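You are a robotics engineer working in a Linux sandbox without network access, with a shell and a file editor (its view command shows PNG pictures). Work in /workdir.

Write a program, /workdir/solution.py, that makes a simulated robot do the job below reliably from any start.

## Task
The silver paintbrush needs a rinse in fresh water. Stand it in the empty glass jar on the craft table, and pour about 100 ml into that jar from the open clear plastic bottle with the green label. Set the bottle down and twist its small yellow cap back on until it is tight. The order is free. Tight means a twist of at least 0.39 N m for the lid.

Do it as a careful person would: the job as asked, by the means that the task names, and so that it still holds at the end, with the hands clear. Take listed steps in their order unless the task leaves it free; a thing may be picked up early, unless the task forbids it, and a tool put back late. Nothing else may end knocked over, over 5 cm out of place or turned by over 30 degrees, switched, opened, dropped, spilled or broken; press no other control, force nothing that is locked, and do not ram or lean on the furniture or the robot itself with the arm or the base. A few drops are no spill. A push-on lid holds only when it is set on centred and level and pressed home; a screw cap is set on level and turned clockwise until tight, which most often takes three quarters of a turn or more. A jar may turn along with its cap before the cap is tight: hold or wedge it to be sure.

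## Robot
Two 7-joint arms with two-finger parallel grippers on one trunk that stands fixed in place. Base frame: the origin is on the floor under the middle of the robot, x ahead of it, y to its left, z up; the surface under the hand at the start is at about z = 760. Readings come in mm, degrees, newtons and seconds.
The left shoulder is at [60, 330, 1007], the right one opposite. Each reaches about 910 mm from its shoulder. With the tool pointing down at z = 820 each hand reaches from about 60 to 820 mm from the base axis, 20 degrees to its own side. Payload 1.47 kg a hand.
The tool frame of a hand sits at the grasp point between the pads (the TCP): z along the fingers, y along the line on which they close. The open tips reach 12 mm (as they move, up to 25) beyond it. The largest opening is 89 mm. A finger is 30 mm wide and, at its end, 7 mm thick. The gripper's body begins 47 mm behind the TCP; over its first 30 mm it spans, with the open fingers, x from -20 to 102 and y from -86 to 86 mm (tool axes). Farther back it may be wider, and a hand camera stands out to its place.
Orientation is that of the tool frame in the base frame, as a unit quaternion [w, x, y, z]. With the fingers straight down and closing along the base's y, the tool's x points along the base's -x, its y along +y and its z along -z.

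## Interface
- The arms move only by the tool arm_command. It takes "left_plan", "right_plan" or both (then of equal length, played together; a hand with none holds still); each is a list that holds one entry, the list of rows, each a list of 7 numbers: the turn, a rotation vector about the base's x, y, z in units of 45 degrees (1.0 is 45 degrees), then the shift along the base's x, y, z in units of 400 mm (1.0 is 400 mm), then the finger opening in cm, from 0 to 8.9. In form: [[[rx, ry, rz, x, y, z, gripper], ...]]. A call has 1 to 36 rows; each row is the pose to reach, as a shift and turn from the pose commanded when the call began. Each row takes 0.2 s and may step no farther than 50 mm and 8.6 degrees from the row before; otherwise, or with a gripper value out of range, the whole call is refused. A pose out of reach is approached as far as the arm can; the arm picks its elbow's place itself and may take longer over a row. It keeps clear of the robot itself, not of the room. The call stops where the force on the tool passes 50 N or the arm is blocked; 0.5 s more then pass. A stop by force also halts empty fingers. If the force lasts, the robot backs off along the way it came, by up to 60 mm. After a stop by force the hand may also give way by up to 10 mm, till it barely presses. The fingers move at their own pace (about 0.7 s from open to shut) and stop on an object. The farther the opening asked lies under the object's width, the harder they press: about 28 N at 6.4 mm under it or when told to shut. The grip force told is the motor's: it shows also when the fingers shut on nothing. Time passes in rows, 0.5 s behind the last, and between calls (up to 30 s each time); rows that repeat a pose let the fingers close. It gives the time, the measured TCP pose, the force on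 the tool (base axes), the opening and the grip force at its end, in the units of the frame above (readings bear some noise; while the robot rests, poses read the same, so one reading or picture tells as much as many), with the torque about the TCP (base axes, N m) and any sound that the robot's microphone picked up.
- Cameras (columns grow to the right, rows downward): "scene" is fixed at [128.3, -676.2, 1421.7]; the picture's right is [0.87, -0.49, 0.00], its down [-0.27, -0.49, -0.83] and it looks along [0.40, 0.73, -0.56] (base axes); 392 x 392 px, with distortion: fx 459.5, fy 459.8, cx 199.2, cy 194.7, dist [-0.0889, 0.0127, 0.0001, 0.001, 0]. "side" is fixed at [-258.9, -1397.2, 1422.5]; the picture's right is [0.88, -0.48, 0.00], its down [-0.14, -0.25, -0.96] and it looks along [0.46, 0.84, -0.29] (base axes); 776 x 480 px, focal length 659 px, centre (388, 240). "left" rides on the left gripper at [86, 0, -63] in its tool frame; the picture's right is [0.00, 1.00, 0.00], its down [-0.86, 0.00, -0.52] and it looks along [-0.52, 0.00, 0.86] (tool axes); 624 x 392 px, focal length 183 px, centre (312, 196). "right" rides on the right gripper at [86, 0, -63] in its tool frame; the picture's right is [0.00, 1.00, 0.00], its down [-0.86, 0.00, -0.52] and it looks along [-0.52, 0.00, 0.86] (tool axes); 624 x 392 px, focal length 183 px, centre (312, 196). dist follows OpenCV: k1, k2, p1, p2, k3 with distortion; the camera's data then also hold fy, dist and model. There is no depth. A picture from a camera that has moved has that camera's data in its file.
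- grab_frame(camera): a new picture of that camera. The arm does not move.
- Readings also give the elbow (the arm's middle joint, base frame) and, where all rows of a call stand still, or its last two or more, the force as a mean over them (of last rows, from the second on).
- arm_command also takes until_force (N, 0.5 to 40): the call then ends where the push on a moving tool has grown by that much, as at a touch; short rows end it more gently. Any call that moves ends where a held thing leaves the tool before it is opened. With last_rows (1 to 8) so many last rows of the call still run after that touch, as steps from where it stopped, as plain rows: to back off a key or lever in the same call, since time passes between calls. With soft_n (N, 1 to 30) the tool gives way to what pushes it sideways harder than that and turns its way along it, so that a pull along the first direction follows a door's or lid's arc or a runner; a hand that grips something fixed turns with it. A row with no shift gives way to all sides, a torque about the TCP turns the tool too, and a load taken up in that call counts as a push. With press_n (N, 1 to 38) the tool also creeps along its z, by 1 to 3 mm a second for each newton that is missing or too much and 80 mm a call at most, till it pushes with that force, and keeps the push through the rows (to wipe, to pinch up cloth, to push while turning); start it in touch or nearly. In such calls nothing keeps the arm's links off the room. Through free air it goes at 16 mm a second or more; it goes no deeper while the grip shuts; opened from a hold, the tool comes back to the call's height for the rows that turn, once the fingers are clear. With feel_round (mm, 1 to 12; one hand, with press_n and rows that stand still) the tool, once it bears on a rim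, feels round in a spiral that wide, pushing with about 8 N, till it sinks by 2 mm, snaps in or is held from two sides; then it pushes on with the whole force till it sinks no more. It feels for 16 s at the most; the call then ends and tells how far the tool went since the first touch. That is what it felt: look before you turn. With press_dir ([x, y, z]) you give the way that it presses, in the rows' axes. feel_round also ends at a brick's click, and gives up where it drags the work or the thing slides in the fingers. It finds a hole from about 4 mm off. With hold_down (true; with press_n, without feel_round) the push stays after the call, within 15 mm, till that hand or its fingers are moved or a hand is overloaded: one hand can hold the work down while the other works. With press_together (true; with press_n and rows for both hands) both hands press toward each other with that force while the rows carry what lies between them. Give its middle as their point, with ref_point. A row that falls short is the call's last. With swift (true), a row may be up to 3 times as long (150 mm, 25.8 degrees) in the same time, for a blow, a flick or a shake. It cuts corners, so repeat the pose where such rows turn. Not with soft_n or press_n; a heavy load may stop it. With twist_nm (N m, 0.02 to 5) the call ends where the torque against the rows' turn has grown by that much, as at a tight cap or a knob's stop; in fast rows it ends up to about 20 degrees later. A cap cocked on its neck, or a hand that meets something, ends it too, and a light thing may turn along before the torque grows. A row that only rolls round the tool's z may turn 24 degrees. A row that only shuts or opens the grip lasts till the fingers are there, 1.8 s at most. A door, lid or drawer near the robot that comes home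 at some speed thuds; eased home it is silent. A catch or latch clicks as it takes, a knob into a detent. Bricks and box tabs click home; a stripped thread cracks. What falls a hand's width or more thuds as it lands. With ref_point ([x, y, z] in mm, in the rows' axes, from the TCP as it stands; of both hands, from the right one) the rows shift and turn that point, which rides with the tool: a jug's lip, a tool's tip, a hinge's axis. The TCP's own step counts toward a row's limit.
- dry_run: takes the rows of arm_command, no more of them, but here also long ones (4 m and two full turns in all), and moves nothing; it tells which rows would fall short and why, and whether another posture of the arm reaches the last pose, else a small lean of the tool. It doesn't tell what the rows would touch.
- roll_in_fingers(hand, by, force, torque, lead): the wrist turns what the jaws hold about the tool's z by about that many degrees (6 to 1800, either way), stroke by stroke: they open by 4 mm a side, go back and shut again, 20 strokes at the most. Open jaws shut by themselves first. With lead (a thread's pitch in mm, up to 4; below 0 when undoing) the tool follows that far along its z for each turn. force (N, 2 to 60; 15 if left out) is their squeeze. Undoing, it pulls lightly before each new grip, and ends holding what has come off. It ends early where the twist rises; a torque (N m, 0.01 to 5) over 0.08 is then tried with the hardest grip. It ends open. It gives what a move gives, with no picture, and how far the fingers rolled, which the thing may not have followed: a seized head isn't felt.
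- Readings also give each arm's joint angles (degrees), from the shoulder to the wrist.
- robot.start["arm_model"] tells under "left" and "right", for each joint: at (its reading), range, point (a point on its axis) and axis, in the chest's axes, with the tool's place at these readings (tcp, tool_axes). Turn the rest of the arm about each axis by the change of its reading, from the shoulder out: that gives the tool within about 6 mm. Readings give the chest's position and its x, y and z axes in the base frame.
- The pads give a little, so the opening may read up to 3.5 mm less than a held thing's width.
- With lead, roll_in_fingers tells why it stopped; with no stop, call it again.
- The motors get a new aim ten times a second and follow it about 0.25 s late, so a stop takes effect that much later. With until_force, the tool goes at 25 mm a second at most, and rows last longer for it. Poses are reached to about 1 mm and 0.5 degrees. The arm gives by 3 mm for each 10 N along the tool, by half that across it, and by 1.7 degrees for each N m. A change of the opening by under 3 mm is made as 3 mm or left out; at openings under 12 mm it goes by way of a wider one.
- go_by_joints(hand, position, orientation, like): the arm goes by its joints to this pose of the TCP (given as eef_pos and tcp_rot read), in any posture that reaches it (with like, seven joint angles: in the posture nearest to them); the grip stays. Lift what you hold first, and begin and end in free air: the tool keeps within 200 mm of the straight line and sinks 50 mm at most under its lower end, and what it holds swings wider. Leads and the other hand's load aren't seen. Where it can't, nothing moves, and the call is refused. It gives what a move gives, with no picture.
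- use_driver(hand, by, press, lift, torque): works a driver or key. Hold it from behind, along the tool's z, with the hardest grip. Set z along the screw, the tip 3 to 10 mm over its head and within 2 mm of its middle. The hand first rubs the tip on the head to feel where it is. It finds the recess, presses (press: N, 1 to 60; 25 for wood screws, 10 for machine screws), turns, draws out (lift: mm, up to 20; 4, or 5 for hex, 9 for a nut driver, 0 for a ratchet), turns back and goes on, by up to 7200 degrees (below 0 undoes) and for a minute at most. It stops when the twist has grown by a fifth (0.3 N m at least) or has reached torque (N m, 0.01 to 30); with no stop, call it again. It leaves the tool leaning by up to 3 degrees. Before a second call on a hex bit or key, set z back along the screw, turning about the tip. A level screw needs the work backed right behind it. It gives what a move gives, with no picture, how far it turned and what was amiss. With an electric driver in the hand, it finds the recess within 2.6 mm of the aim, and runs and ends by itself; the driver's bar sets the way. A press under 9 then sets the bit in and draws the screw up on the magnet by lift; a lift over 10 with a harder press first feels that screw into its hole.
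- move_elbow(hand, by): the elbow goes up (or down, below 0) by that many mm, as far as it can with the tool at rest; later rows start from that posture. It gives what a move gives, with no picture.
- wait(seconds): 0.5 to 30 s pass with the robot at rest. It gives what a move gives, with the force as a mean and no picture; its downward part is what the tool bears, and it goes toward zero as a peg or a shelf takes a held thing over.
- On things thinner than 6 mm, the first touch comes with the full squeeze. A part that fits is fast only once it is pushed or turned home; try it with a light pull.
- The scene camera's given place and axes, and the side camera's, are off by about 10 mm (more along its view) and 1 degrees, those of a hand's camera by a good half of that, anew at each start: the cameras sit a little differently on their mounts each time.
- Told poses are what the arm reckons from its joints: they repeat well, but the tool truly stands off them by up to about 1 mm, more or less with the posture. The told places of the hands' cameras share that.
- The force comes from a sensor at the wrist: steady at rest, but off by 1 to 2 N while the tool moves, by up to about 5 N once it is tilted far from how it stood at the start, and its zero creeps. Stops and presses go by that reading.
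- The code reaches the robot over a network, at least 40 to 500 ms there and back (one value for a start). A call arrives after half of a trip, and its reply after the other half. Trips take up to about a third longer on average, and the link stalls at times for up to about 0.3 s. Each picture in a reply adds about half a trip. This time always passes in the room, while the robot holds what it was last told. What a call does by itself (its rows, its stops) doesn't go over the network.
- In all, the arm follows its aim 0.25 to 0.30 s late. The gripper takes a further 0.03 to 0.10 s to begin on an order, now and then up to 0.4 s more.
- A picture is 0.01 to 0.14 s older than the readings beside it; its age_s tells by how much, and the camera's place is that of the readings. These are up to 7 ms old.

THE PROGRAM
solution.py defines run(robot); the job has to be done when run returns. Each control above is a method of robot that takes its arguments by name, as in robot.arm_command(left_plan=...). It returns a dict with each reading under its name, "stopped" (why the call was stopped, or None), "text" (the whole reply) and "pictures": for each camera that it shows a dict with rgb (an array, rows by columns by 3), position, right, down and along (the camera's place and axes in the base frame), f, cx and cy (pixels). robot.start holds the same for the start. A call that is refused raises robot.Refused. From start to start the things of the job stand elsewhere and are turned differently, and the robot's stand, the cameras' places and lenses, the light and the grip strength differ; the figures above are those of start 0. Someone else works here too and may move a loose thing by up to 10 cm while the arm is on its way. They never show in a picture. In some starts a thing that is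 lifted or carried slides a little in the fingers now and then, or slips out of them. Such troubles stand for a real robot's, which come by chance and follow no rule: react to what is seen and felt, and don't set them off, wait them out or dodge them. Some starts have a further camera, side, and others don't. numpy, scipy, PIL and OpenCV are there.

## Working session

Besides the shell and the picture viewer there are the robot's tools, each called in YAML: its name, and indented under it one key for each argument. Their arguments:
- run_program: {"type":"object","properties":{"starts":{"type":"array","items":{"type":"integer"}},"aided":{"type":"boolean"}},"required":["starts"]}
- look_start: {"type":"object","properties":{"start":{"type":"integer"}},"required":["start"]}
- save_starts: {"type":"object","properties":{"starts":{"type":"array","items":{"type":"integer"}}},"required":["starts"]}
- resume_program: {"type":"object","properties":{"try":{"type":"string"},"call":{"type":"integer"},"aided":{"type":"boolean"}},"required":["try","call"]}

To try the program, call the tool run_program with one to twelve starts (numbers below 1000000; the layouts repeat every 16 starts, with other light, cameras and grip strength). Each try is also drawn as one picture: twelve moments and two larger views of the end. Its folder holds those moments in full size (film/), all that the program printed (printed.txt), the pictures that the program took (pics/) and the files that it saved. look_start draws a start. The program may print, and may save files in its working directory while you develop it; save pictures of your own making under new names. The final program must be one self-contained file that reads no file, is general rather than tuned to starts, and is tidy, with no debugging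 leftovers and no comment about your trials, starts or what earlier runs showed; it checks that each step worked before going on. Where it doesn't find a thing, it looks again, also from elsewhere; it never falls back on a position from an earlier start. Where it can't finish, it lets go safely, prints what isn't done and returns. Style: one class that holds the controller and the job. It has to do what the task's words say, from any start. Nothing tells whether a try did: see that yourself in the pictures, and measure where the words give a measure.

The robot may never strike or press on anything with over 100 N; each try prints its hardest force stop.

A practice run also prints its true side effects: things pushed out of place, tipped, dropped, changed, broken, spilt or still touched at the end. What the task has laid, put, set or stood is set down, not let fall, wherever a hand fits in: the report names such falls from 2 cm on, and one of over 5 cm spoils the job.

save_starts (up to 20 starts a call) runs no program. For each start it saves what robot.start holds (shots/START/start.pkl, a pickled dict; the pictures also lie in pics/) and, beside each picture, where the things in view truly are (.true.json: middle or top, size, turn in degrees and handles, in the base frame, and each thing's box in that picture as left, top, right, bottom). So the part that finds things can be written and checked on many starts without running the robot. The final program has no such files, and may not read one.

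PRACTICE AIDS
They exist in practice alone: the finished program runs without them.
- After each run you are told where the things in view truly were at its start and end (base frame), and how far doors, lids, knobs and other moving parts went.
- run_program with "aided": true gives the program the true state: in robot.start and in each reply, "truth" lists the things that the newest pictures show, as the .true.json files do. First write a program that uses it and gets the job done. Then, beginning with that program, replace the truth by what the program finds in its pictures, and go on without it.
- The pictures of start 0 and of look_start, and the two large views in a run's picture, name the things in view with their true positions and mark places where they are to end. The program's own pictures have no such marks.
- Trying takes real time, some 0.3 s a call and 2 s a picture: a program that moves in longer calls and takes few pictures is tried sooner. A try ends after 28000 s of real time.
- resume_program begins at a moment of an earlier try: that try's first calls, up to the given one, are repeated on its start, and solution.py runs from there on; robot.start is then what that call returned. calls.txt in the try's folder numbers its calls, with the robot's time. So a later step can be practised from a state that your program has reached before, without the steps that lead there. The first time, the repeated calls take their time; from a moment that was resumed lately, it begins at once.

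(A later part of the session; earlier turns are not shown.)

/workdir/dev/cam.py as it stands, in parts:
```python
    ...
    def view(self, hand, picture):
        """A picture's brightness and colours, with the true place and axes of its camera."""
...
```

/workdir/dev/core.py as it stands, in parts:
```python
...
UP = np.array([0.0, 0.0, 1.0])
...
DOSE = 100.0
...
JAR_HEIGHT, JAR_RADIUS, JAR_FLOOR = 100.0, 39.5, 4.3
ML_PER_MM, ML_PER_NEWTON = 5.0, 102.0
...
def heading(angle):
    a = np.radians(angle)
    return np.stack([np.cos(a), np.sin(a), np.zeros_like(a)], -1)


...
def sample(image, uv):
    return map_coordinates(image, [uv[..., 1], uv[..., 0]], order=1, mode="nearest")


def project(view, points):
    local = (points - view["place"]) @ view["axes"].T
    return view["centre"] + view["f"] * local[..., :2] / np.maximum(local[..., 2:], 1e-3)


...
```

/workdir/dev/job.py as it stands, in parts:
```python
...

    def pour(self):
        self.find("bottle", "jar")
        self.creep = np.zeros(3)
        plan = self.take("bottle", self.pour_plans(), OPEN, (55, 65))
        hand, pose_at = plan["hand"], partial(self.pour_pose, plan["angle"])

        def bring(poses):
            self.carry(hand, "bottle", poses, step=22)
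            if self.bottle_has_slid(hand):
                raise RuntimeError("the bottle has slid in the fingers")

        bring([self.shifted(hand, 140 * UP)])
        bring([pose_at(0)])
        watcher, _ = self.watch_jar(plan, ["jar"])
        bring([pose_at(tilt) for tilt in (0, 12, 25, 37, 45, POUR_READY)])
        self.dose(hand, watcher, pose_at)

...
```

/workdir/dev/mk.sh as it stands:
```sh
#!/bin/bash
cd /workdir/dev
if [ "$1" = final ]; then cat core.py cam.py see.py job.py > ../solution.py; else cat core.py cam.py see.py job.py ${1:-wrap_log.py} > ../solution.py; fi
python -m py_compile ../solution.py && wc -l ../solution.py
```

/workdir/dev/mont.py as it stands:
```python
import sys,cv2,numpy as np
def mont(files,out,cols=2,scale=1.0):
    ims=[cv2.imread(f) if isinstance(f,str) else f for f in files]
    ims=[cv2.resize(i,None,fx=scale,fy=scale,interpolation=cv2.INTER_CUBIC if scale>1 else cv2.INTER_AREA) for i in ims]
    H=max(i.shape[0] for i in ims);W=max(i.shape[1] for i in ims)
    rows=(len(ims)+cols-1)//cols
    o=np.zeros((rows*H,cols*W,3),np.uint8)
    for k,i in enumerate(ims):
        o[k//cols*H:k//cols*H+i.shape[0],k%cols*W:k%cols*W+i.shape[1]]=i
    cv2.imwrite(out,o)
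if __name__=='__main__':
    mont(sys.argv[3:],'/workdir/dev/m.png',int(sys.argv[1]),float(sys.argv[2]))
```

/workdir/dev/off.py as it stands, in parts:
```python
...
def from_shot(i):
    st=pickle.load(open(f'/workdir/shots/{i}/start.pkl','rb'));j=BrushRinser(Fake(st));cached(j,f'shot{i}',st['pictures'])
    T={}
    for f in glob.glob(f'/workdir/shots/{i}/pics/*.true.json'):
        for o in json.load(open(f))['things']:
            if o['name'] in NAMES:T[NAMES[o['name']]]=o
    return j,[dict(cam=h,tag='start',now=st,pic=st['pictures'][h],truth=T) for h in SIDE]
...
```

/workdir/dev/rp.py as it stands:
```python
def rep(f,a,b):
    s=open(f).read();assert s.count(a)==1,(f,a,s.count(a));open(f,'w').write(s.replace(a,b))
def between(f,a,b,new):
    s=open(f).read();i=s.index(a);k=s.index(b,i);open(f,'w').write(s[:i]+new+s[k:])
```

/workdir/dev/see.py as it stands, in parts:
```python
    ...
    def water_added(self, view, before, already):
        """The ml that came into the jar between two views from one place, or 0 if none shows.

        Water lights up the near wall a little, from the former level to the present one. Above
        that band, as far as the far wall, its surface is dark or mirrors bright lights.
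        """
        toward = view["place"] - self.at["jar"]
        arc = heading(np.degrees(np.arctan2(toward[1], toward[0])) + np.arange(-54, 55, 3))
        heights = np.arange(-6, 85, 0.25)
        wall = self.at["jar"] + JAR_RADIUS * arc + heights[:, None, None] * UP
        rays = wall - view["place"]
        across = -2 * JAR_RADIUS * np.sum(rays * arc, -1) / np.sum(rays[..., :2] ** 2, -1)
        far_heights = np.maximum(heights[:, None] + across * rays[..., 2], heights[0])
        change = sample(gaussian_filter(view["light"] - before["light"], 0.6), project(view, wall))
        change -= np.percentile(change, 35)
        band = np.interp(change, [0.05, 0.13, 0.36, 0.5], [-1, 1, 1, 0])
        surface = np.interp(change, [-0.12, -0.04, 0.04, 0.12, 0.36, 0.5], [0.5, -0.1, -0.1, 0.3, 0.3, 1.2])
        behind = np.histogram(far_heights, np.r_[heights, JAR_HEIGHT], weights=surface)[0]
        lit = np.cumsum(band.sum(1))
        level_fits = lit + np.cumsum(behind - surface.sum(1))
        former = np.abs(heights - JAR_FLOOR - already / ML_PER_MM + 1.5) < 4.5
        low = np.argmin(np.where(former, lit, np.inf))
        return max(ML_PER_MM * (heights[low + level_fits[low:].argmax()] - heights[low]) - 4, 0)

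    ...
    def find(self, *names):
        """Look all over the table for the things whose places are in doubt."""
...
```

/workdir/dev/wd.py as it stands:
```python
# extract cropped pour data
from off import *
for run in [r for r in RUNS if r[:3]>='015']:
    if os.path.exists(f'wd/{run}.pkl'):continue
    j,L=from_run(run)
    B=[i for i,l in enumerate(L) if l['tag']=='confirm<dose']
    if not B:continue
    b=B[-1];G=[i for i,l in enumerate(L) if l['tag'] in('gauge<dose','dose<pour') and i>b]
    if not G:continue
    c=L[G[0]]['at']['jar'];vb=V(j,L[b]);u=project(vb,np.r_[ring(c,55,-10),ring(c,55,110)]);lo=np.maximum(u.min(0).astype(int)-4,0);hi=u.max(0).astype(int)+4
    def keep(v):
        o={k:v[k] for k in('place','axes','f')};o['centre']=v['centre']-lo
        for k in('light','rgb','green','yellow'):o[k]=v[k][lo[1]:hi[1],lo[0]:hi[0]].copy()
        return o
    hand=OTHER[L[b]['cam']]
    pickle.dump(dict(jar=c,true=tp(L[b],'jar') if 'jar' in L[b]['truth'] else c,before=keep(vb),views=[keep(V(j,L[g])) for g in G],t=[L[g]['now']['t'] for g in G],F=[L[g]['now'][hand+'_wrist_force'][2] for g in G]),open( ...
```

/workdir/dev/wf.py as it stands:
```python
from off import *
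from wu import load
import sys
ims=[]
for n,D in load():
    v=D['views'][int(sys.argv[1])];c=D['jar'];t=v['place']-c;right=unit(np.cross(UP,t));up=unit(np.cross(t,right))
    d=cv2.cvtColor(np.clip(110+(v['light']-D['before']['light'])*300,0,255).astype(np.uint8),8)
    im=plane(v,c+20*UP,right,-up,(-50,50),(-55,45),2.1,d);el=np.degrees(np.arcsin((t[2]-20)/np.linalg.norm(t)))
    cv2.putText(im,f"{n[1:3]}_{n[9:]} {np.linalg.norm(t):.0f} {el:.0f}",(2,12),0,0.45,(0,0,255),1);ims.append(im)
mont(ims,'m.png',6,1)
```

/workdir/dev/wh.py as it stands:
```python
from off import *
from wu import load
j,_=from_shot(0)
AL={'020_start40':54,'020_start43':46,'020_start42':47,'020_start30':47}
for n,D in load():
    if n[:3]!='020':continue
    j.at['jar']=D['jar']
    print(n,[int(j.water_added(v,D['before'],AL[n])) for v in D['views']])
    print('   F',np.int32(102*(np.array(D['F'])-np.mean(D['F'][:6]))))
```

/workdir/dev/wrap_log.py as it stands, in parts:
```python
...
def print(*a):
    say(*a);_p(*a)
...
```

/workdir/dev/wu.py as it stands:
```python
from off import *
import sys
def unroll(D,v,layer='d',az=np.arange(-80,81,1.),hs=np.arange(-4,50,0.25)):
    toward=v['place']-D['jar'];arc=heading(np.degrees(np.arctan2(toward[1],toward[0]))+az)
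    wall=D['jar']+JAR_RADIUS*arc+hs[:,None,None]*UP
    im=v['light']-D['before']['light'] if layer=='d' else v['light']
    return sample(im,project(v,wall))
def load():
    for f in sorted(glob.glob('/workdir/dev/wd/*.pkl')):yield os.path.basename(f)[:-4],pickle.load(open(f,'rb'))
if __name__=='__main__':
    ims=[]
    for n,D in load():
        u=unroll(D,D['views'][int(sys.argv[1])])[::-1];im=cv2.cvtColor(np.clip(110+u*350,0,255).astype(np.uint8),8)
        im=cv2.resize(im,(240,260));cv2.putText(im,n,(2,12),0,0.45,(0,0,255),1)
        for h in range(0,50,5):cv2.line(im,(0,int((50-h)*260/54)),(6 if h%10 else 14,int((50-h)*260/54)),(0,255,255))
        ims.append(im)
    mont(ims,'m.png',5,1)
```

View /workdir/dev/m.png

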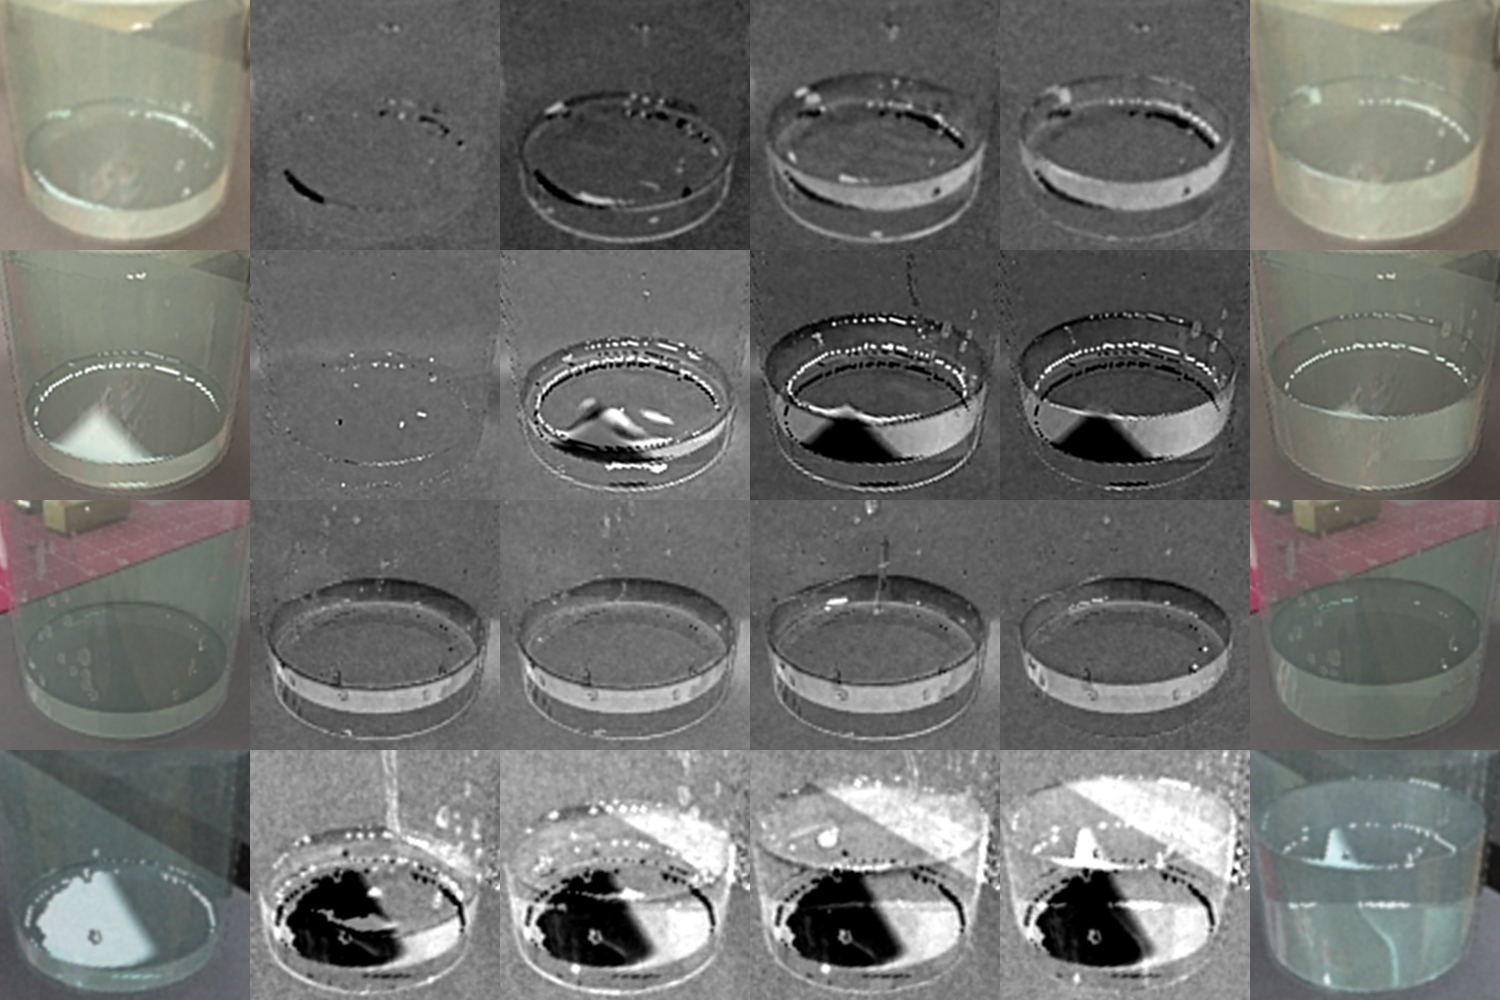

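```bash
cd /workdir/dev; cat > wg.py <<'E'
from off import *
from wu import load
import sys
AL={'020_start40':54,'020_start43':46,'020_start42':47,'020_start30':47}
def added(jar,view,before,already,dbg=False):
    toward = view["place"] - jar
    arc = heading(np.degrees(np.arctan2(toward[1], toward[0])) + np.arange(-54, 55, 3))
    heights = np.arange(-6, 85, 0.25)
    wall = jar + JAR_RADIUS * arc + heights[:, None, None] * UP
    rays = wall - view["place"]
    across = -2 * JAR_RADIUS * np.sum(rays * arc, -1) / np.sum(rays[..., :2] ** 2, -1)
    far_heights = np.maximum(heights[:, None] + across * rays[..., 2], heights[0])
    now, then = (sample(gaussian_filter(one["light"], 0.6), project(view, wall)) for one in (view, before))
    ground=np.percentile(then[(heights>10)&(heights<45)],30)
    then = np.where((now < then - 0.1)&(then>ground+0.25), ground, then)
    change=now-then
    bg=np.percentile(change, 35)
    change -= bg
    band = np.interp(change, [0.05, 0.13, 0.36, 0.5], [-1, 1, 1, 0])
    surface = np.interp(change, [-0.12, -0.04, 0.04, 0.12, 0.36, 0.5], [0.5, -0.1, -0.1, 0.3, 0.3, 1.2])
    behind = np.histogram(far_heights, np.r_[heights, JAR_HEIGHT], weights=surface)[0]
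    lit = np.cumsum(band.sum(1))
    level_fits = lit + np.cumsum(behind - surface.sum(1))
    former = np.abs(heights - JAR_FLOOR - already / ML_PER_MM + 1.5) < 4.5
    low = np.argmin(np.where(former, lit, np.inf))
    if dbg:return change,then,now,heights[low],heights[low + level_fits[low:].argmax()]
    return max(ML_PER_MM * (heights[low + level_fits[low:].argmax()] - heights[low]) - 4, 0)
if __name__=='__main__':
  j,_=from_shot(0);ims=[]
  for n,D in load():
    j.at['jar']=D['jar'];al=AL.get(n,0)
    new=[added(D['jar'],v,D['before'],al) for v in D['views']];old=[j.water_added(v,D['before'],al) for v in D['views']]
    if np.abs(np.subtract(new,old)).max()>2 or n in AL:
        print(n);print('   new',*np.int32(new));print('   old',*np.int32(old))
    if n in AL:
        for k in(-6,-5,-4,-3,-2,-1):
            ch,th,no,lo,hi=added(D['jar'],D['views'][k],D['before'],al,True)
            im=cv2.cvtColor(cv2.resize(np.clip(110+ch[::-1]*300,0,255).astype(np.uint8),(240,364)),8)
            for h in(lo,hi):cv2.line(im,(0,int((85-h)*4)),(30,int((85-h)*4)),(0,0,255))
            ims.append(im)
  mont(ims,'m.png',6,1)
E
python wg.py
```

```text
018_start39
   new 0 0 0 0 0 0 0 0 0 0 0 0 9 36 48 51 63 62 72 83 93 92 91
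   old 0 0 0 0 0 0 0 0 0 0 0 0 9 32 46 51 64 63 72 83 93 92 92
020_start30
   new 0 0 0 0 0 0 0 0 0 0 0 0 23 53 58 61
   old 0 0 0 0 0 0 0 0 0 0 0 0 0 47 53 56
020_start40
   new 0 0 0 0 0 0 0 0 0 0 0 0 0 0 1 23 52 83 92 98
   old 0 0 0 0 0 0 0 0 0 0 0 0 0 0 0 0 0 0 0 0
020_start42
   new 0 0 0 0 0 0 0 0 0 0 0 0 0 26 37 42 43 44 46 47 54 57 58
   old 0 0 0 0 0 0 0 0 0 0 0 0 0 26 37 42 43 44 46 47 54 57 58
020_start43
   new 0 0 0 0 0 0 0 0 0 0 0 0 13 41 68 99 114 111 122 118 116
   old 0 0 0 0 0 0 0 0 0 0 0 0 0 0 0 0 0 0 0 0 0
```

View /workdir/dev/m.png

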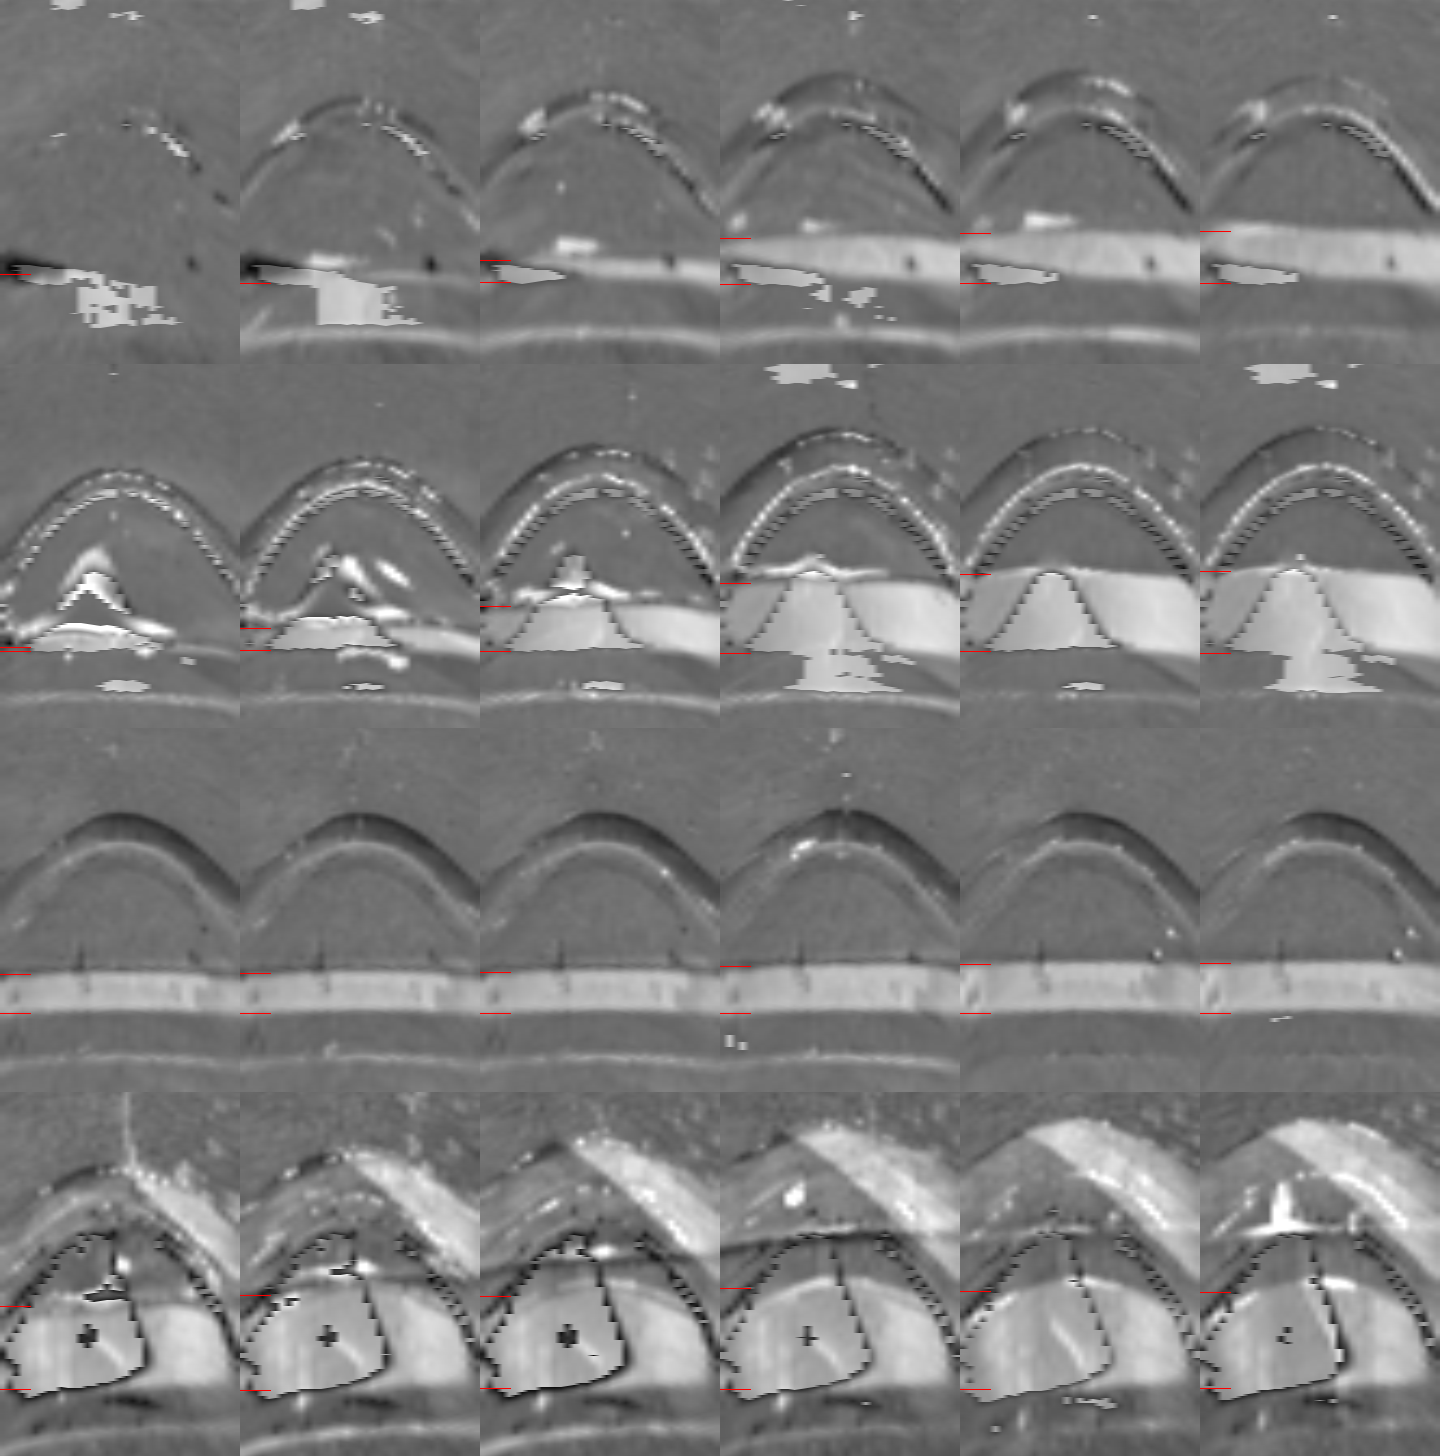

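```bash
cd /workdir/dev; python - <<'E'
from rp import *
rep('wg.py','''    ground=np.percentile(then[(heights>10)&(heights<45)],30)
    then = np.where((now < then - 0.1)&(then>ground+0.25), ground, then)
''','''    ground=np.percentile(then[(heights>10)&(heights<45)],30)
    then = np.where((now - then < np.median(now - then) - 0.1)&(then>ground+0.25), ground, then)
''')
E
python wg.py
```

```text
018_start39
   new 0 0 0 0 0 0 0 0 0 0 0 0 9 36 51 51 64 62 72 83 93 92 91
   old 0 0 0 0 0 0 0 0 0 0 0 0 9 32 46 51 64 63 72 83 93 92 92
020_start30
   new 0 0 0 0 0 0 0 0 0 0 0 0 23 49 56 58
   old 0 0 0 0 0 0 0 0 0 0 0 0 0 47 53 56
020_start40
   new 0 0 0 0 0 0 0 0 0 0 0 0 0 0 0 26 51 78 92 94
   old 0 0 0 0 0 0 0 0 0 0 0 0 0 0 0 0 0 0 0 0
020_start42
   new 0 0 0 0 0 0 0 0 0 0 0 0 0 26 37 42 43 44 46 47 54 57 58
   old 0 0 0 0 0 0 0 0 0 0 0 0 0 26 37 42 43 44 46 47 54 57 58
020_start43
   new 0 0 0 0 0 0 0 0 0 0 0 0 14 39 69 101 114 114 121 119 114
   old 0 0 0 0 0 0 0 0 0 0 0 0 0 0 0 0 0 0 0 0 0
```

View /workdir/dev/m.png

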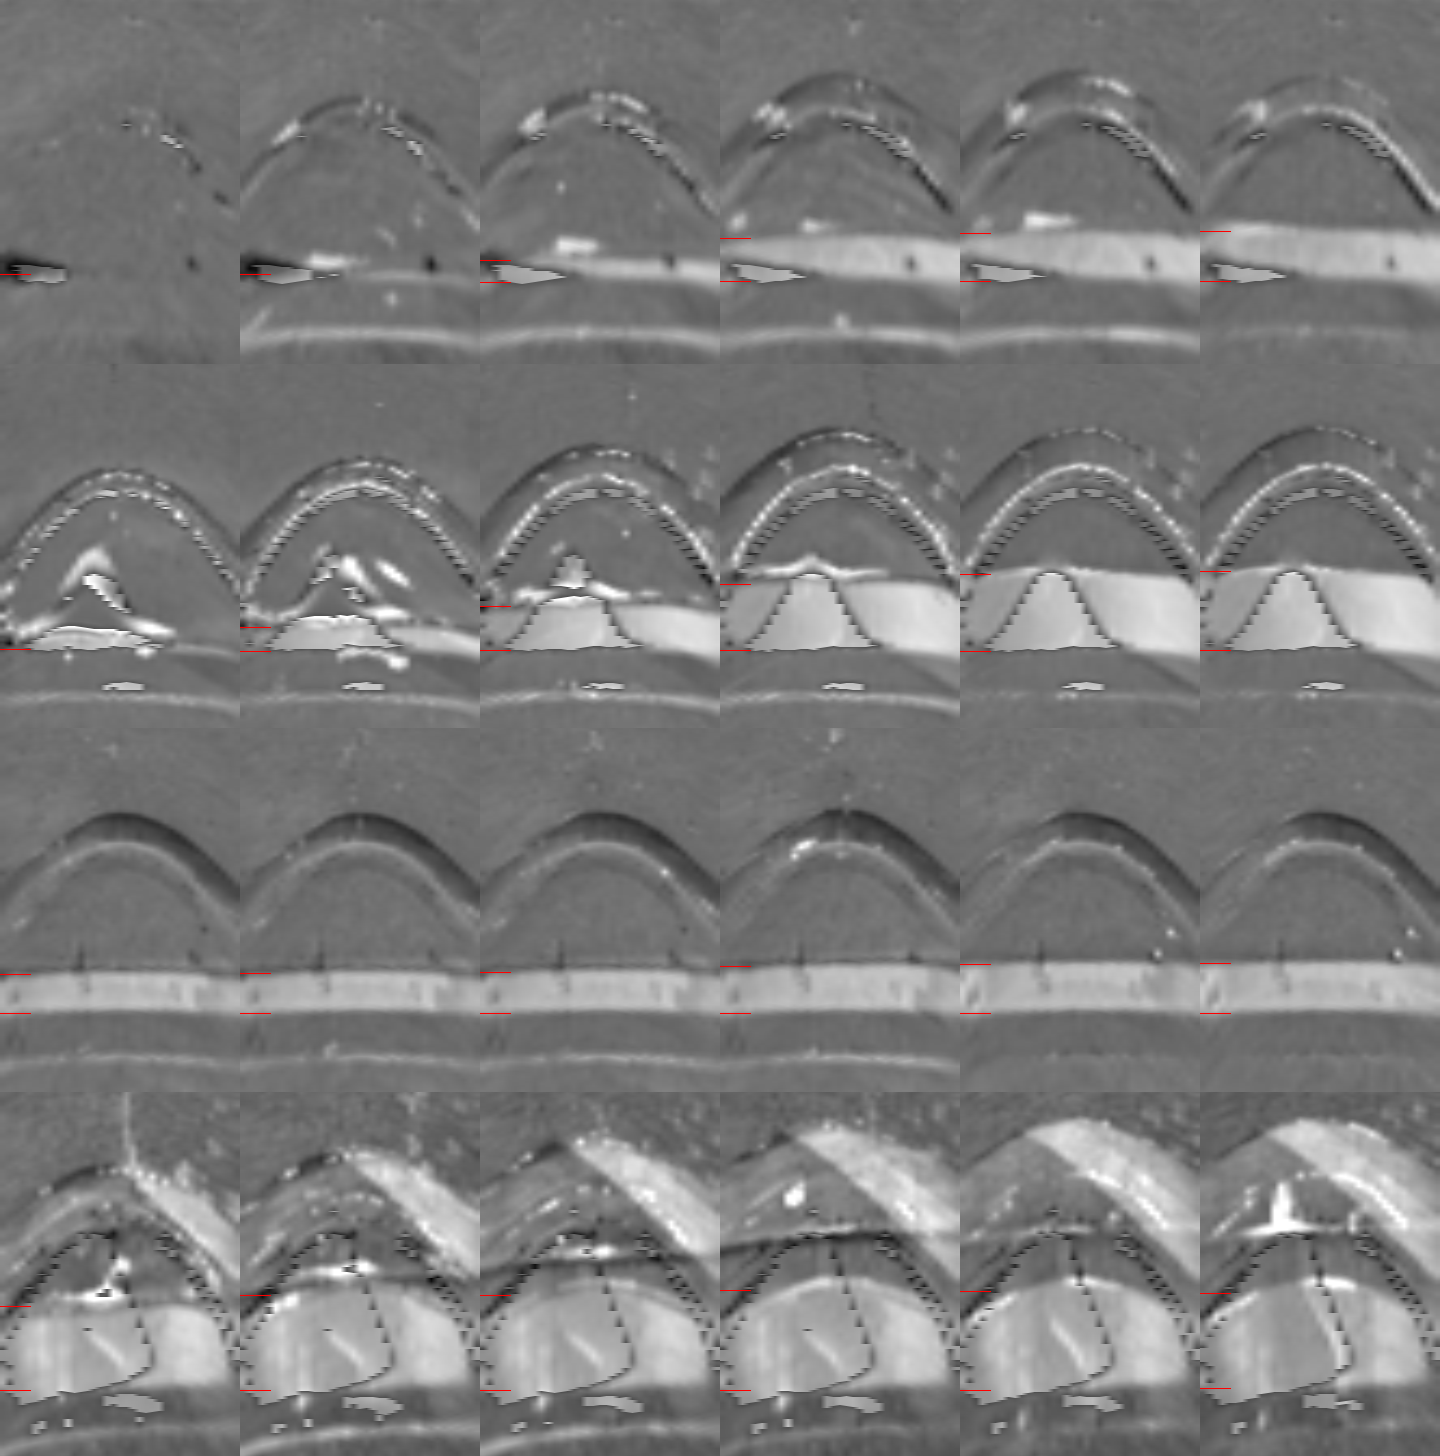

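```bash
cd /workdir/dev; python - <<'E'
from rp import *
rep('see.py','''        change = sample(gaussian_filter(view["light"] - before["light"], 0.6), project(view, wall))
        change -= np.percentile(change, 35)
''','''        now, then = (sample(gaussian_filter(one["light"], 0.6), project(view, wall)) for one in (view, before))
        ground = np.percentile(then[(heights > 10) & (heights < 45)], 30)
        mirrored = (then > ground + 0.25) & (now - then < np.median(now - then) - 0.1)
        change = now - np.where(mirrored, ground, then)
        change -= np.percentile(change, 35)
''')
rep('job.py','''    def pour(self):
        self.find("bottle", "jar")
''','''    def pour(self):
        if self.poured > 0.85 * DOSE:
            return
        self.find("bottle", "jar")
''')
E
python wh.py; ./mk.sh
```

```text
020_start30 [0, 0, 0, 0, 0, 0, 0, 0, 0, 0, 0, 0, 23, 49, 56, 58]
   F [  1   1   1  11  -8  -8  -8  -8 -18 -18 -28 -18   1  32  42  32]
020_start40 [0, 0, 0, 0, 0, 0, 0, 0, 0, 0, 0, 0, 0, 0, 0, 26, 51, 78, 92, 94]
   F [-16  -6 -16   3  23  13  54  34  13  13   3  13  -6 -16  34  64  95 125 105  95]
020_start42 [0, 0, 0, 0, 0, 0, 0, 0, 0, 0, 0, 0, 0, 26, 37, 42, 43, 44, 46, 47, 54, 57, 58]
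   F [ 11   1   1  11   1 -28 -39  -8  -8  -8   1   1   1  11  42  52  22  32  42  22  22  32  52]
020_start43 [0, 0, 0, 0, 0, 0, 0, 0, 0, 0, 0, 0, 14, 39, 69, 101, 114, 114, 121, 119, 114]
   F [ 15   5   5   5  15 -45 -66 -45 -66 -45 -45 -56 -25 -15 -15  35  86  76 107 117 188]
1266 ../solution.py
```

run_program:
  starts: [43,50,51,52,53,54,55,56,57,58]
  aided: true

```text
start 43: the program ran to its end; ended at 453 s after 197 calls; force stops 0; side effects: none; picture: runs/021_start43/film.png
truly, at the start (base frame, mm): round paintbrush middle [676.0, -2.0, 777.0], turned 90.0 degrees; rinse jar top [321.0, 46.0, 765.0], turned -3.0 degrees; water bottle middle [550.0, -83.0, 866.0], turned 16.0 degrees; rinsing jar middle [321.0, 46.0, 810.0], turned -3.0 degrees; lid middle [400.0, 120.0, 766.0], turned -90.0 degrees
truly, at the end (base frame, mm): round paintbrush middle [336.0, 30.0, 852.0], turned 140.0 degrees; rinse jar top [320.0, 47.0, 765.0], turned -3.0 degrees; water bottle middle [551.0, -83.0, 866.0], turned 16.0 degrees; rinsing jar middle [320.0, 47.0, 810.0], turned -3.0 degrees
weighed 92 drift -10 seen 92
poured 92 t 452.5 calls 197 looks 54

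start 50: the program ran to its end; ended at 428 s after 195 calls; force stops 0; side effects: none; picture: runs/021_start50/film.png
truly, at the start (base frame, mm): round paintbrush middle [626.0, -2.0, 777.0], turned 90.0 degrees; rinse jar top [322.0, -28.0, 765.0], turned 83.0 degrees; water bottle middle [332.0, 218.0, 866.0], turned -143.0 degrees; rinsing jar middle [322.0, -28.0, 810.0], turned 83.0 degrees; lid middle [350.0, 120.0, 766.0], turned -90.0 degrees
truly, at the end (base frame, mm): round paintbrush middle [338.0, -44.0, 852.0], turned 141.0 degrees; rinse jar top [321.0, -27.0, 765.0], turned 83.0 degrees; water bottle middle [334.0, 218.0, 866.0], turned -140.0 degrees; rinsing jar middle [321.0, -27.0, 810.0], turned 83.0 degrees; lid middle [334.0, 218.0, 970.0], turned 9.0 degrees; sponge middle [515.0, 470.0, 776.0]; happy birthday stamp middle [525.0, -470.0, 774.0], turned -86.0 degrees
weighed 92 drift 10 seen 97
poured 97 t 428.4 calls 195 looks 54

start 51: the program ran to its end; ended at 436 s after 233 calls; force stops 0; side effects: none; picture: runs/021_start51/film.png
truly, at the start (base frame, mm): round paintbrush middle [626.0, -51.0, 777.0], turned 90.0 degrees; rinse jar top [400.0, -385.0, 765.0], turned 172.0 degrees; water bottle middle [221.0, -104.0, 866.0], turned -107.0 degrees; rinsing jar middle [400.0, -385.0, 810.0], turned 172.0 degrees; lid middle [350.0, 70.0, 766.0], turned -90.0 degrees
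truly, at the end (base frame, mm): round paintbrush middle [338.0, -336.0, 852.0], turned 79.0 degrees; rinse jar top [344.0, -313.0, 765.0], turned 171.0 degrees; water bottle middle [233.0, -100.0, 866.0], turned -106.0 degrees; rinsing jar middle [344.0, -313.0, 810.0], turned 171.0 degrees; lid middle [233.0, -100.0, 970.0], turned 5.0 degrees; sponge middle [515.0, 420.0, 776.0]; happy birthday stamp middle [525.0, -520.0, 774.0], turned -86.0 degrees
! pour 27 49.1 the jar is not seen where it was ['watch_jar', 'confirm']
weighed 71 drift 0 seen 97
poured 97 t 436.2 calls 233 looks 63

start 52: the program ran to its end; ended at 384 s after 185 calls; force stops 0; side effects: none; picture: runs/021_start52/film.png
truly, at the start (base frame, mm): round paintbrush middle [676.0, -52.0, 777.0], turned 90.0 degrees; rinse jar top [306.0, -317.0, 765.0], turned 71.0 degrees; water bottle middle [379.0, -12.0, 866.0], turned -51.0 degrees; rinsing jar middle [306.0, -317.0, 810.0], turned 71.0 degrees; lid middle [400.0, 70.0, 766.0], turned -90.0 degrees
truly, at the end (base frame, mm): round paintbrush middle [308.0, -341.0, 852.0], turned 102.0 degrees; rinse jar top [306.0, -317.0, 765.0], turned 71.0 degrees; water bottle middle [379.0, -13.0, 866.0], turned -57.0 degrees; rinsing jar middle [306.0, -317.0, 810.0], turned 71.0 degrees; lid middle [379.0, -13.0, 970.0], turned 0.0 degrees
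weighed 92 drift 20 seen 102
The right hand could not be parked: no clear way was found
poured 102 t 383.9 calls 185 looks 51

start 53: the program ran to its end; ended at 392 s after 193 calls; force stops 0; side effects: none; picture: runs/021_start53/film.png
truly, at the start (base frame, mm): round paintbrush middle [626.0, -51.0, 777.0], turned 90.0 degrees; rinse jar top [357.0, -420.0, 765.0], turned -53.0 degrees; water bottle middle [231.0, 78.0, 866.0], turned -74.0 degrees; rinsing jar middle [357.0, -420.0, 810.0], turned -53.0 degrees; lid middle [350.0, 70.0, 766.0], turned -90.0 degrees
truly, at the end (base frame, mm): round paintbrush middle [351.0, -442.0, 852.0], turned 80.0 degrees; rinse jar top [357.0, -419.0, 765.0], turned -53.0 degrees; water bottle middle [229.0, 79.0, 866.0], turned -65.0 degrees; rinsing jar middle [357.0, -419.0, 810.0], turned -53.0 degrees; lid middle [229.0, 79.0, 970.0], turned 9.0 degrees; sponge middle [515.0, 420.0, 776.0]; happy birthday stamp middle [525.0, -520.0, 774.0], turned -86.0 degrees
creep [-5.   0.  -3.9] 89.4
weighed 102 drift 0 seen 108
poured 108 t 391.7 calls 193 looks 53

start 54: the program ran to its end; ended at 380 s after 190 calls; force stops 0; side effects: none; picture: runs/021_start54/film.png
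truly, at the start (base frame, mm): round paintbrush middle [626.0, -52.0, 777.0], turned 90.0 degrees; rinse jar top [264.0, -340.0, 765.0], turned 90.0 degrees; water bottle middle [263.0, 13.0, 866.0], turned -48.0 degrees; rinsing jar middle [264.0, -340.0, 810.0], turned 90.0 degrees; lid middle [350.0, 70.0, 766.0], turned -90.0 degrees
truly, at the end (base frame, mm): round paintbrush middle [259.0, -318.0, 852.0], turned -81.0 degrees; rinse jar top [264.0, -341.0, 765.0], turned 90.0 degrees; water bottle middle [263.0, 14.0, 866.0], turned -48.0 degrees; rinsing jar middle [264.0, -341.0, 810.0], turned 90.0 degrees; sponge middle [515.0, 420.0, 776.0]; happy birthday stamp middle [525.0, -520.0, 774.0], turned -86.0 degrees; lid middle [263.0, 14.0, 970.0], turned 0.0 degrees
weighed 112 drift 10 seen 107
poured 107 t 379.9 calls 190 looks 52

start 55: the program ran to its end; ended at 439 s after 210 calls; force stops 0; side effects: none; picture: runs/021_start55/film.png
truly, at the start (base frame, mm): round paintbrush middle [676.0, -2.0, 777.0], turned 90.0 degrees; rinse jar top [350.0, -198.0, 765.0], turned 133.0 degrees; water bottle middle [424.0, -17.0, 866.0], turned 94.0 degrees; rinsing jar middle [350.0, -198.0, 810.0], turned 133.0 degrees; lid middle [400.0, 120.0, 766.0], turned -90.0 degrees; ochre paint pan middle [567.0, 278.0, 773.0], turned -60.0 degrees; rust paint pan middle [594.0, 230.0, 774.0], turned -60.0 degrees
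truly, at the end (base frame, mm): round paintbrush middle [339.0, -218.0, 852.0], turned 59.0 degrees; rinse jar top [350.0, -198.0, 765.0], turned 133.0 degrees; water bottle middle [420.0, -18.0, 866.0], turned 106.0 degrees; rinsing jar middle [350.0, -198.0, 810.0], turned 133.0 degrees
! pour 19 34.1 the right hand was stopped: stopped in row 7 (right hand): the held thing left the tool; t ['bring', 'carry', 'go']
weighed 71 drift 0 seen 101
poured 101 t 439.1 calls 210 looks 56

start 56: the program ran to its end; ended at 491 s after 232 calls; force stops 0; side effects: none; picture: runs/021_start56/film.png
truly, at the start (base frame, mm): round paintbrush middle [626.0, 48.0, 777.0], turned 90.0 degrees; rinse jar top [359.0, -322.0, 765.0], turned 80.0 degrees; water bottle middle [396.0, 290.0, 866.0], turned -25.0 degrees; rinsing jar middle [359.0, -322.0, 810.0], turned 80.0 degrees; lid middle [350.0, 170.0, 766.0], turned -90.0 degrees
truly, at the end (base frame, mm): round paintbrush middle [363.0, -344.0, 852.0], turned 102.0 degrees; rinse jar top [359.0, -322.0, 765.0], turned 80.0 degrees; water bottle middle [394.0, 295.0, 866.0], turned -19.0 degrees; rinsing jar middle [359.0, -322.0, 810.0], turned 80.0 degrees; lid middle [394.0, 295.0, 970.0], turned 7.0 degrees; happy birthday stamp middle [525.0, -420.0, 774.0], turned -86.0 degrees; sponge middle [515.0, 520.0, 776.0]; ochre paint pan middle [517.0, 328.0, 773.0], turned -60.0 degrees
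! pour 20 34.7 the bottle has slid in the fingers ['bring']
! pour 40 80.9 the bottle has slid in the fingers ['bring']
weighed 133 drift -20 seen 95
poured 95 t 490.7 calls 232 looks 62

start 57: the program ran to its end; ended at 432 s after 202 calls; force stops 0; side effects: none; picture: runs/021_start57/film.png
truly, at the start (base frame, mm): round paintbrush middle [626.0, 48.0, 777.0], turned 90.0 degrees; rinse jar top [257.0, -64.0, 765.0], turned -158.0 degrees; water bottle middle [555.0, -40.0, 866.0], turned 97.0 degrees; rinsing jar middle [257.0, -64.0, 810.0], turned -158.0 degrees; lid middle [350.0, 170.0, 766.0], turned -90.0 degrees
truly, at the end (base frame, mm): round paintbrush middle [237.0, -76.0, 852.0], turned 41.0 degrees; rinse jar top [257.0, -64.0, 765.0], turned -158.0 degrees; water bottle middle [556.0, -41.0, 866.0], turned 97.0 degrees; rinsing jar middle [257.0, -64.0, 810.0], turned -158.0 degrees; happy birthday stamp middle [525.0, -420.0, 774.0], turned -86.0 degrees; sponge middle [515.0, 520.0, 776.0]; ochre paint pan middle [517.0, 328.0, 773.0], turned -60.0 degrees
! pour 18 23.6 the bottle is not seen where it was ['take', 'confirm']
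weighed 41 drift 41 seen 100
poured 100 t 432.2 calls 202 looks 52

start 58: the program ran to its end; ended at 574 s after 278 calls; force stops 0; side effects: none; picture: runs/021_start58/film.png
truly, at the start (base frame, mm): round paintbrush middle [626.0, 48.0, 777.0], turned 90.0 degrees; rinse jar top [367.0, -314.0, 765.0], turned 159.0 degrees; water bottle middle [241.0, -31.0, 866.0], turned 141.0 degrees; rinsing jar middle [367.0, -314.0, 810.0], turned 159.0 degrees; happy birthday stamp middle [525.0, -420.0, 774.0], turned -86.0 degrees; lid middle [350.0, 170.0, 766.0], turned -90.0 degrees; blank card middle [595.0, -285.0, 762.0], turned -92.0 degrees; thank you stamp middle [585.0, -425.0, 774.0], turned -96.0 degrees
truly, at the end (base frame, mm): round paintbrush middle [303.0, -382.0, 852.0], turned 0.0 degrees; rinse jar top [327.0, -380.0, 765.0], turned 159.0 degrees; water bottle middle [238.0, -30.0, 866.0], turned 135.0 degrees; rinsing jar middle [327.0, -380.0, 810.0], turned 159.0 degrees; happy birthday stamp middle [525.0, -420.0, 774.0], turned -86.0 degrees; lid middle [238.0, -30.0, 970.0], turned 5.0 degrees; sponge middle [515.0, 520.0, 776.0]; ochre paint pan middle [517.0, 328.0, 773.0], turned -60.0 degrees
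truly, parts that move: stamp press lid turns from 0 (shut) to 178 (open) degrees: -0.2 at the start, -0.2 to -0.2 on the way, -0.2 at the end
! pour 20 33.9 the bottle has slid in the fingers ['bring']
! pour 45 92.2 the jar is not seen where it was ['watch_jar', 'confirm']
! pour 71 143.2 the fingers did not get round the bottle ['take']
! pour 86 172.9 the bottle has slid in the fingers ['bring']
creep [-6.5  0.  -3.8] 267.7
creep [-12.5   0.   -3. ] 298.6
weighed 133 drift -20 seen 104
poured 104 t 573.8 calls 278 looks 72
```

```bash
cd /workdir/dev; python wd.py; sed -i 's/for n,D in load():/for n,D in load():\n    if len(sys.argv)>2 and n[:3]<sys.argv[2]:continue/' wf.py; python wf.py -1 021; tail -32 ../runs/021_start52/out.txt | cut -c1-200; echo; sed -n 20,50p ../runs/021_start55/out.txt | cut -c1-220
```

```text
      T brush [674.0, -46.0, 907.0] yaw 92.0 tilt 15
163 arm r 339.2 [502.3, -144.3, 1070.3] F [-0.2, 0.3, -0.1] w 8.3  
      T brush [505.0, -90.0, 1058.0] yaw 87.0 tilt 15
164 arm r 342.8 [309.0, -341.6, 1155.6] F [-0.1, 0.5, -0.6] w 8.3  
      T brush [310.0, -346.0, 1100.0] yaw 99.0 tilt 75
165 go_ l 347.5 [421.1, -216.0, 1049.9] F [-0.7, -0.1, -0.1] w 88.8  
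   LOOK 46 left confirm<watch_jar
     fit jar [ 302.5 -318.5] [89.] err [-3.5 -1.5]
168 arm l 356.4 [421.3, -215.8, 861.0] F [-0.8, -0.2, 0.1] w 88.8  
   LOOK 47 left confirm<watch_jar
     fit jar [ 301.8 -318.9] [85.] err [-4.2 -1.9]
170 arm r 358.7 [306.9, -346.6, 1030.7] F [0.2, 0.3, -0.4] w 8.3  
      T brush [308.0, -351.0, 975.0] yaw 100.0 tilt 75
   LOOK 48 left confirm<stand_brush
     fit jar [ 302.3 -318.4] [81.] err [-3.7 -1.4]
172 arm r 360.0 [306.7, -345.7, 1031.0] F [-0.1, 0.4, -0.4] w 8.3  
173 arm r 367.0 [307.8, -349.0, 918.5] F [-0.2, 0.6, -0.3] w 8.3 stopped in row 31 (right hand): the force on the tool changed by as much as was asked; the 
      T brush [307.0, -346.0, 863.0] yaw 101.0 tilt 67
   LOOK 49 left confirm<stand_brush
     fit jar [ 302.7 -318.7] [80.] err [-3.3 -1.7]
175 arm r 368.5 [308.0, -348.6, 918.4] F [-0.1, 0.4, -0.2] w 29.6  
      T brush [308.0, -341.0, 852.0] yaw 102.0 tilt 56
176 arm r 371.8 [298.2, -296.8, 1102.5] F [-0.2, 0.3, -0.3] w 29.6  
177 go_ r 373.9 [310.1, -420.1, 1149.7] F [-0.5, 0.3, 0.0] w 29.6  
179 arm r 375.4 [310.2, -420.2, 1149.8] F [-0.2, 0.1, -0.2] w 88.3  
   LOOK 50 left confirm<stand_brush
     fit jar [ 303.2 -317.5] [82.] err [-2.8 -0.5]
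181 arm l 376.8 [421.2, -215.9, 861.3] F [-0.4, -0.2, -0.3] w 88.8  
182 arm l 379.5 [420.9, -216.0, 1049.7] F [-0.7, -0.4, -0.5] w 88.8  
183 go_ l 382.7 [309.6, 420.8, 1150.4] F [-0.5, 0.0, 0.1] w 88.8  
185 arm l 383.9 [309.8, 420.3, 1150.6] F [-0.6, 0.0, -0.1] w 88.8  
poured 102 t 383.9 calls 185 looks 51

14 arm r 17.4 [465.1, -88.1, 1092.0] F [-0.2, 0.4, 0.4] w 88.8  
15 arm r 23.6 [453.1, -67.1, 957.3] F [-0.1, 0.3, 0.5] w 88.8  
   LOOK 3 right confirm<take
     fit bottle [422.8 -16. ] [107.] err [-1.2  1. ]
17 arm r 30.2 [420.1, -11.7, 842.4] F [-0.4, 0.4, 0.4] w 88.8  
18 arm r 32.1 [420.5, -11.9, 842.4] F [0.1, 0.2, 0.6] w 60.4  
19 arm r 34.1 [420.0, -11.8, 966.6] F [-0.4, 0.7, 0.4] w 24.4 stopped in row 7 (right hand): the held thing left the tool; the commanded pose is now the 
      T bottle [421.0, -16.0, 867.0] yaw 106.0 tilt 1
! pour 19 34.1 the right hand was stopped: stopped in row 7 (right hand): the held thing left the tool; t ['bring', 'carry', 'go']
20 arm r 35.3 [420.1, -11.8, 966.6] F [-0.2, 0.3, 0.4] w 24.4 stopped in row 2 (right hand): the force on the tool changed by as much as was asked; the  
21 arm r 36.5 [420.0, -11.6, 966.6] F [-0.2, 0.5, 0.4] w 24.4 stopped in row 2 (right hand): the force on the tool changed by as much as was asked; the  
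22 arm r 37.9 [419.9, -11.6, 966.6] F [-0.3, 0.5, 0.4] w 88.8  
23 arm r 40.9 [464.6, -87.8, 1091.9] F [-0.1, 0.5, 0.2] w 88.8  
   LOOK 4 right withdraw<withdraw_all
     fit bottle [419.8 -18.8] [75.] err [-0.2 -1.8]
25 go_ r 43.4 [310.2, -420.3, 1149.9] F [0.2, 0.2, -0.4] w 88.8  
27 arm r 44.6 [310.4, -420.3, 1149.9] F [0.0, 0.2, -0.2] w 88.8  
== STEP pour 44.6
28 go_ l 48.5 [440.6, 58.8, 1092.1] F [-0.1, -0.3, 0.3] w 88.8  
   LOOK 5 left confirm<take
     fit bottle [420.4 -18.2] [76.] err [ 0.4 -1.2]
31 arm l 50.0 [440.6, 58.8, 1091.8] F [-0.6, -0.1, 0.4] w 88.8  
32 arm l 56.3 [434.7, 37.2, 956.9] F [-0.2, -0.3, 0.8] w 88.8  
   LOOK 6 left confirm<take
     fit bottle [419.4 -18.2] [103.] err [-0.6 -1.2]
34 arm l 62.9 [417.9, -23.2, 842.1] F [0.0, -0.1, 0.2] w 88.8  
35 arm l 64.8 [418.0, -23.0, 842.3] F [-0.2, -0.1, 1.3] w 60.4  
36 arm l 67.0 [417.5, -23.0, 982.0] F [-0.3, -0.4, -3.0] w 60.4  
      T bottle [420.0, -17.0, 1006.0] yaw 106.0 tilt 0
   LOOK 7 left bottle_has_slid<bring
38 arm l 69.5 [381.9, -142.0, 981.8] F [-0.2, -0.3, -3.3] w 60.4  
```

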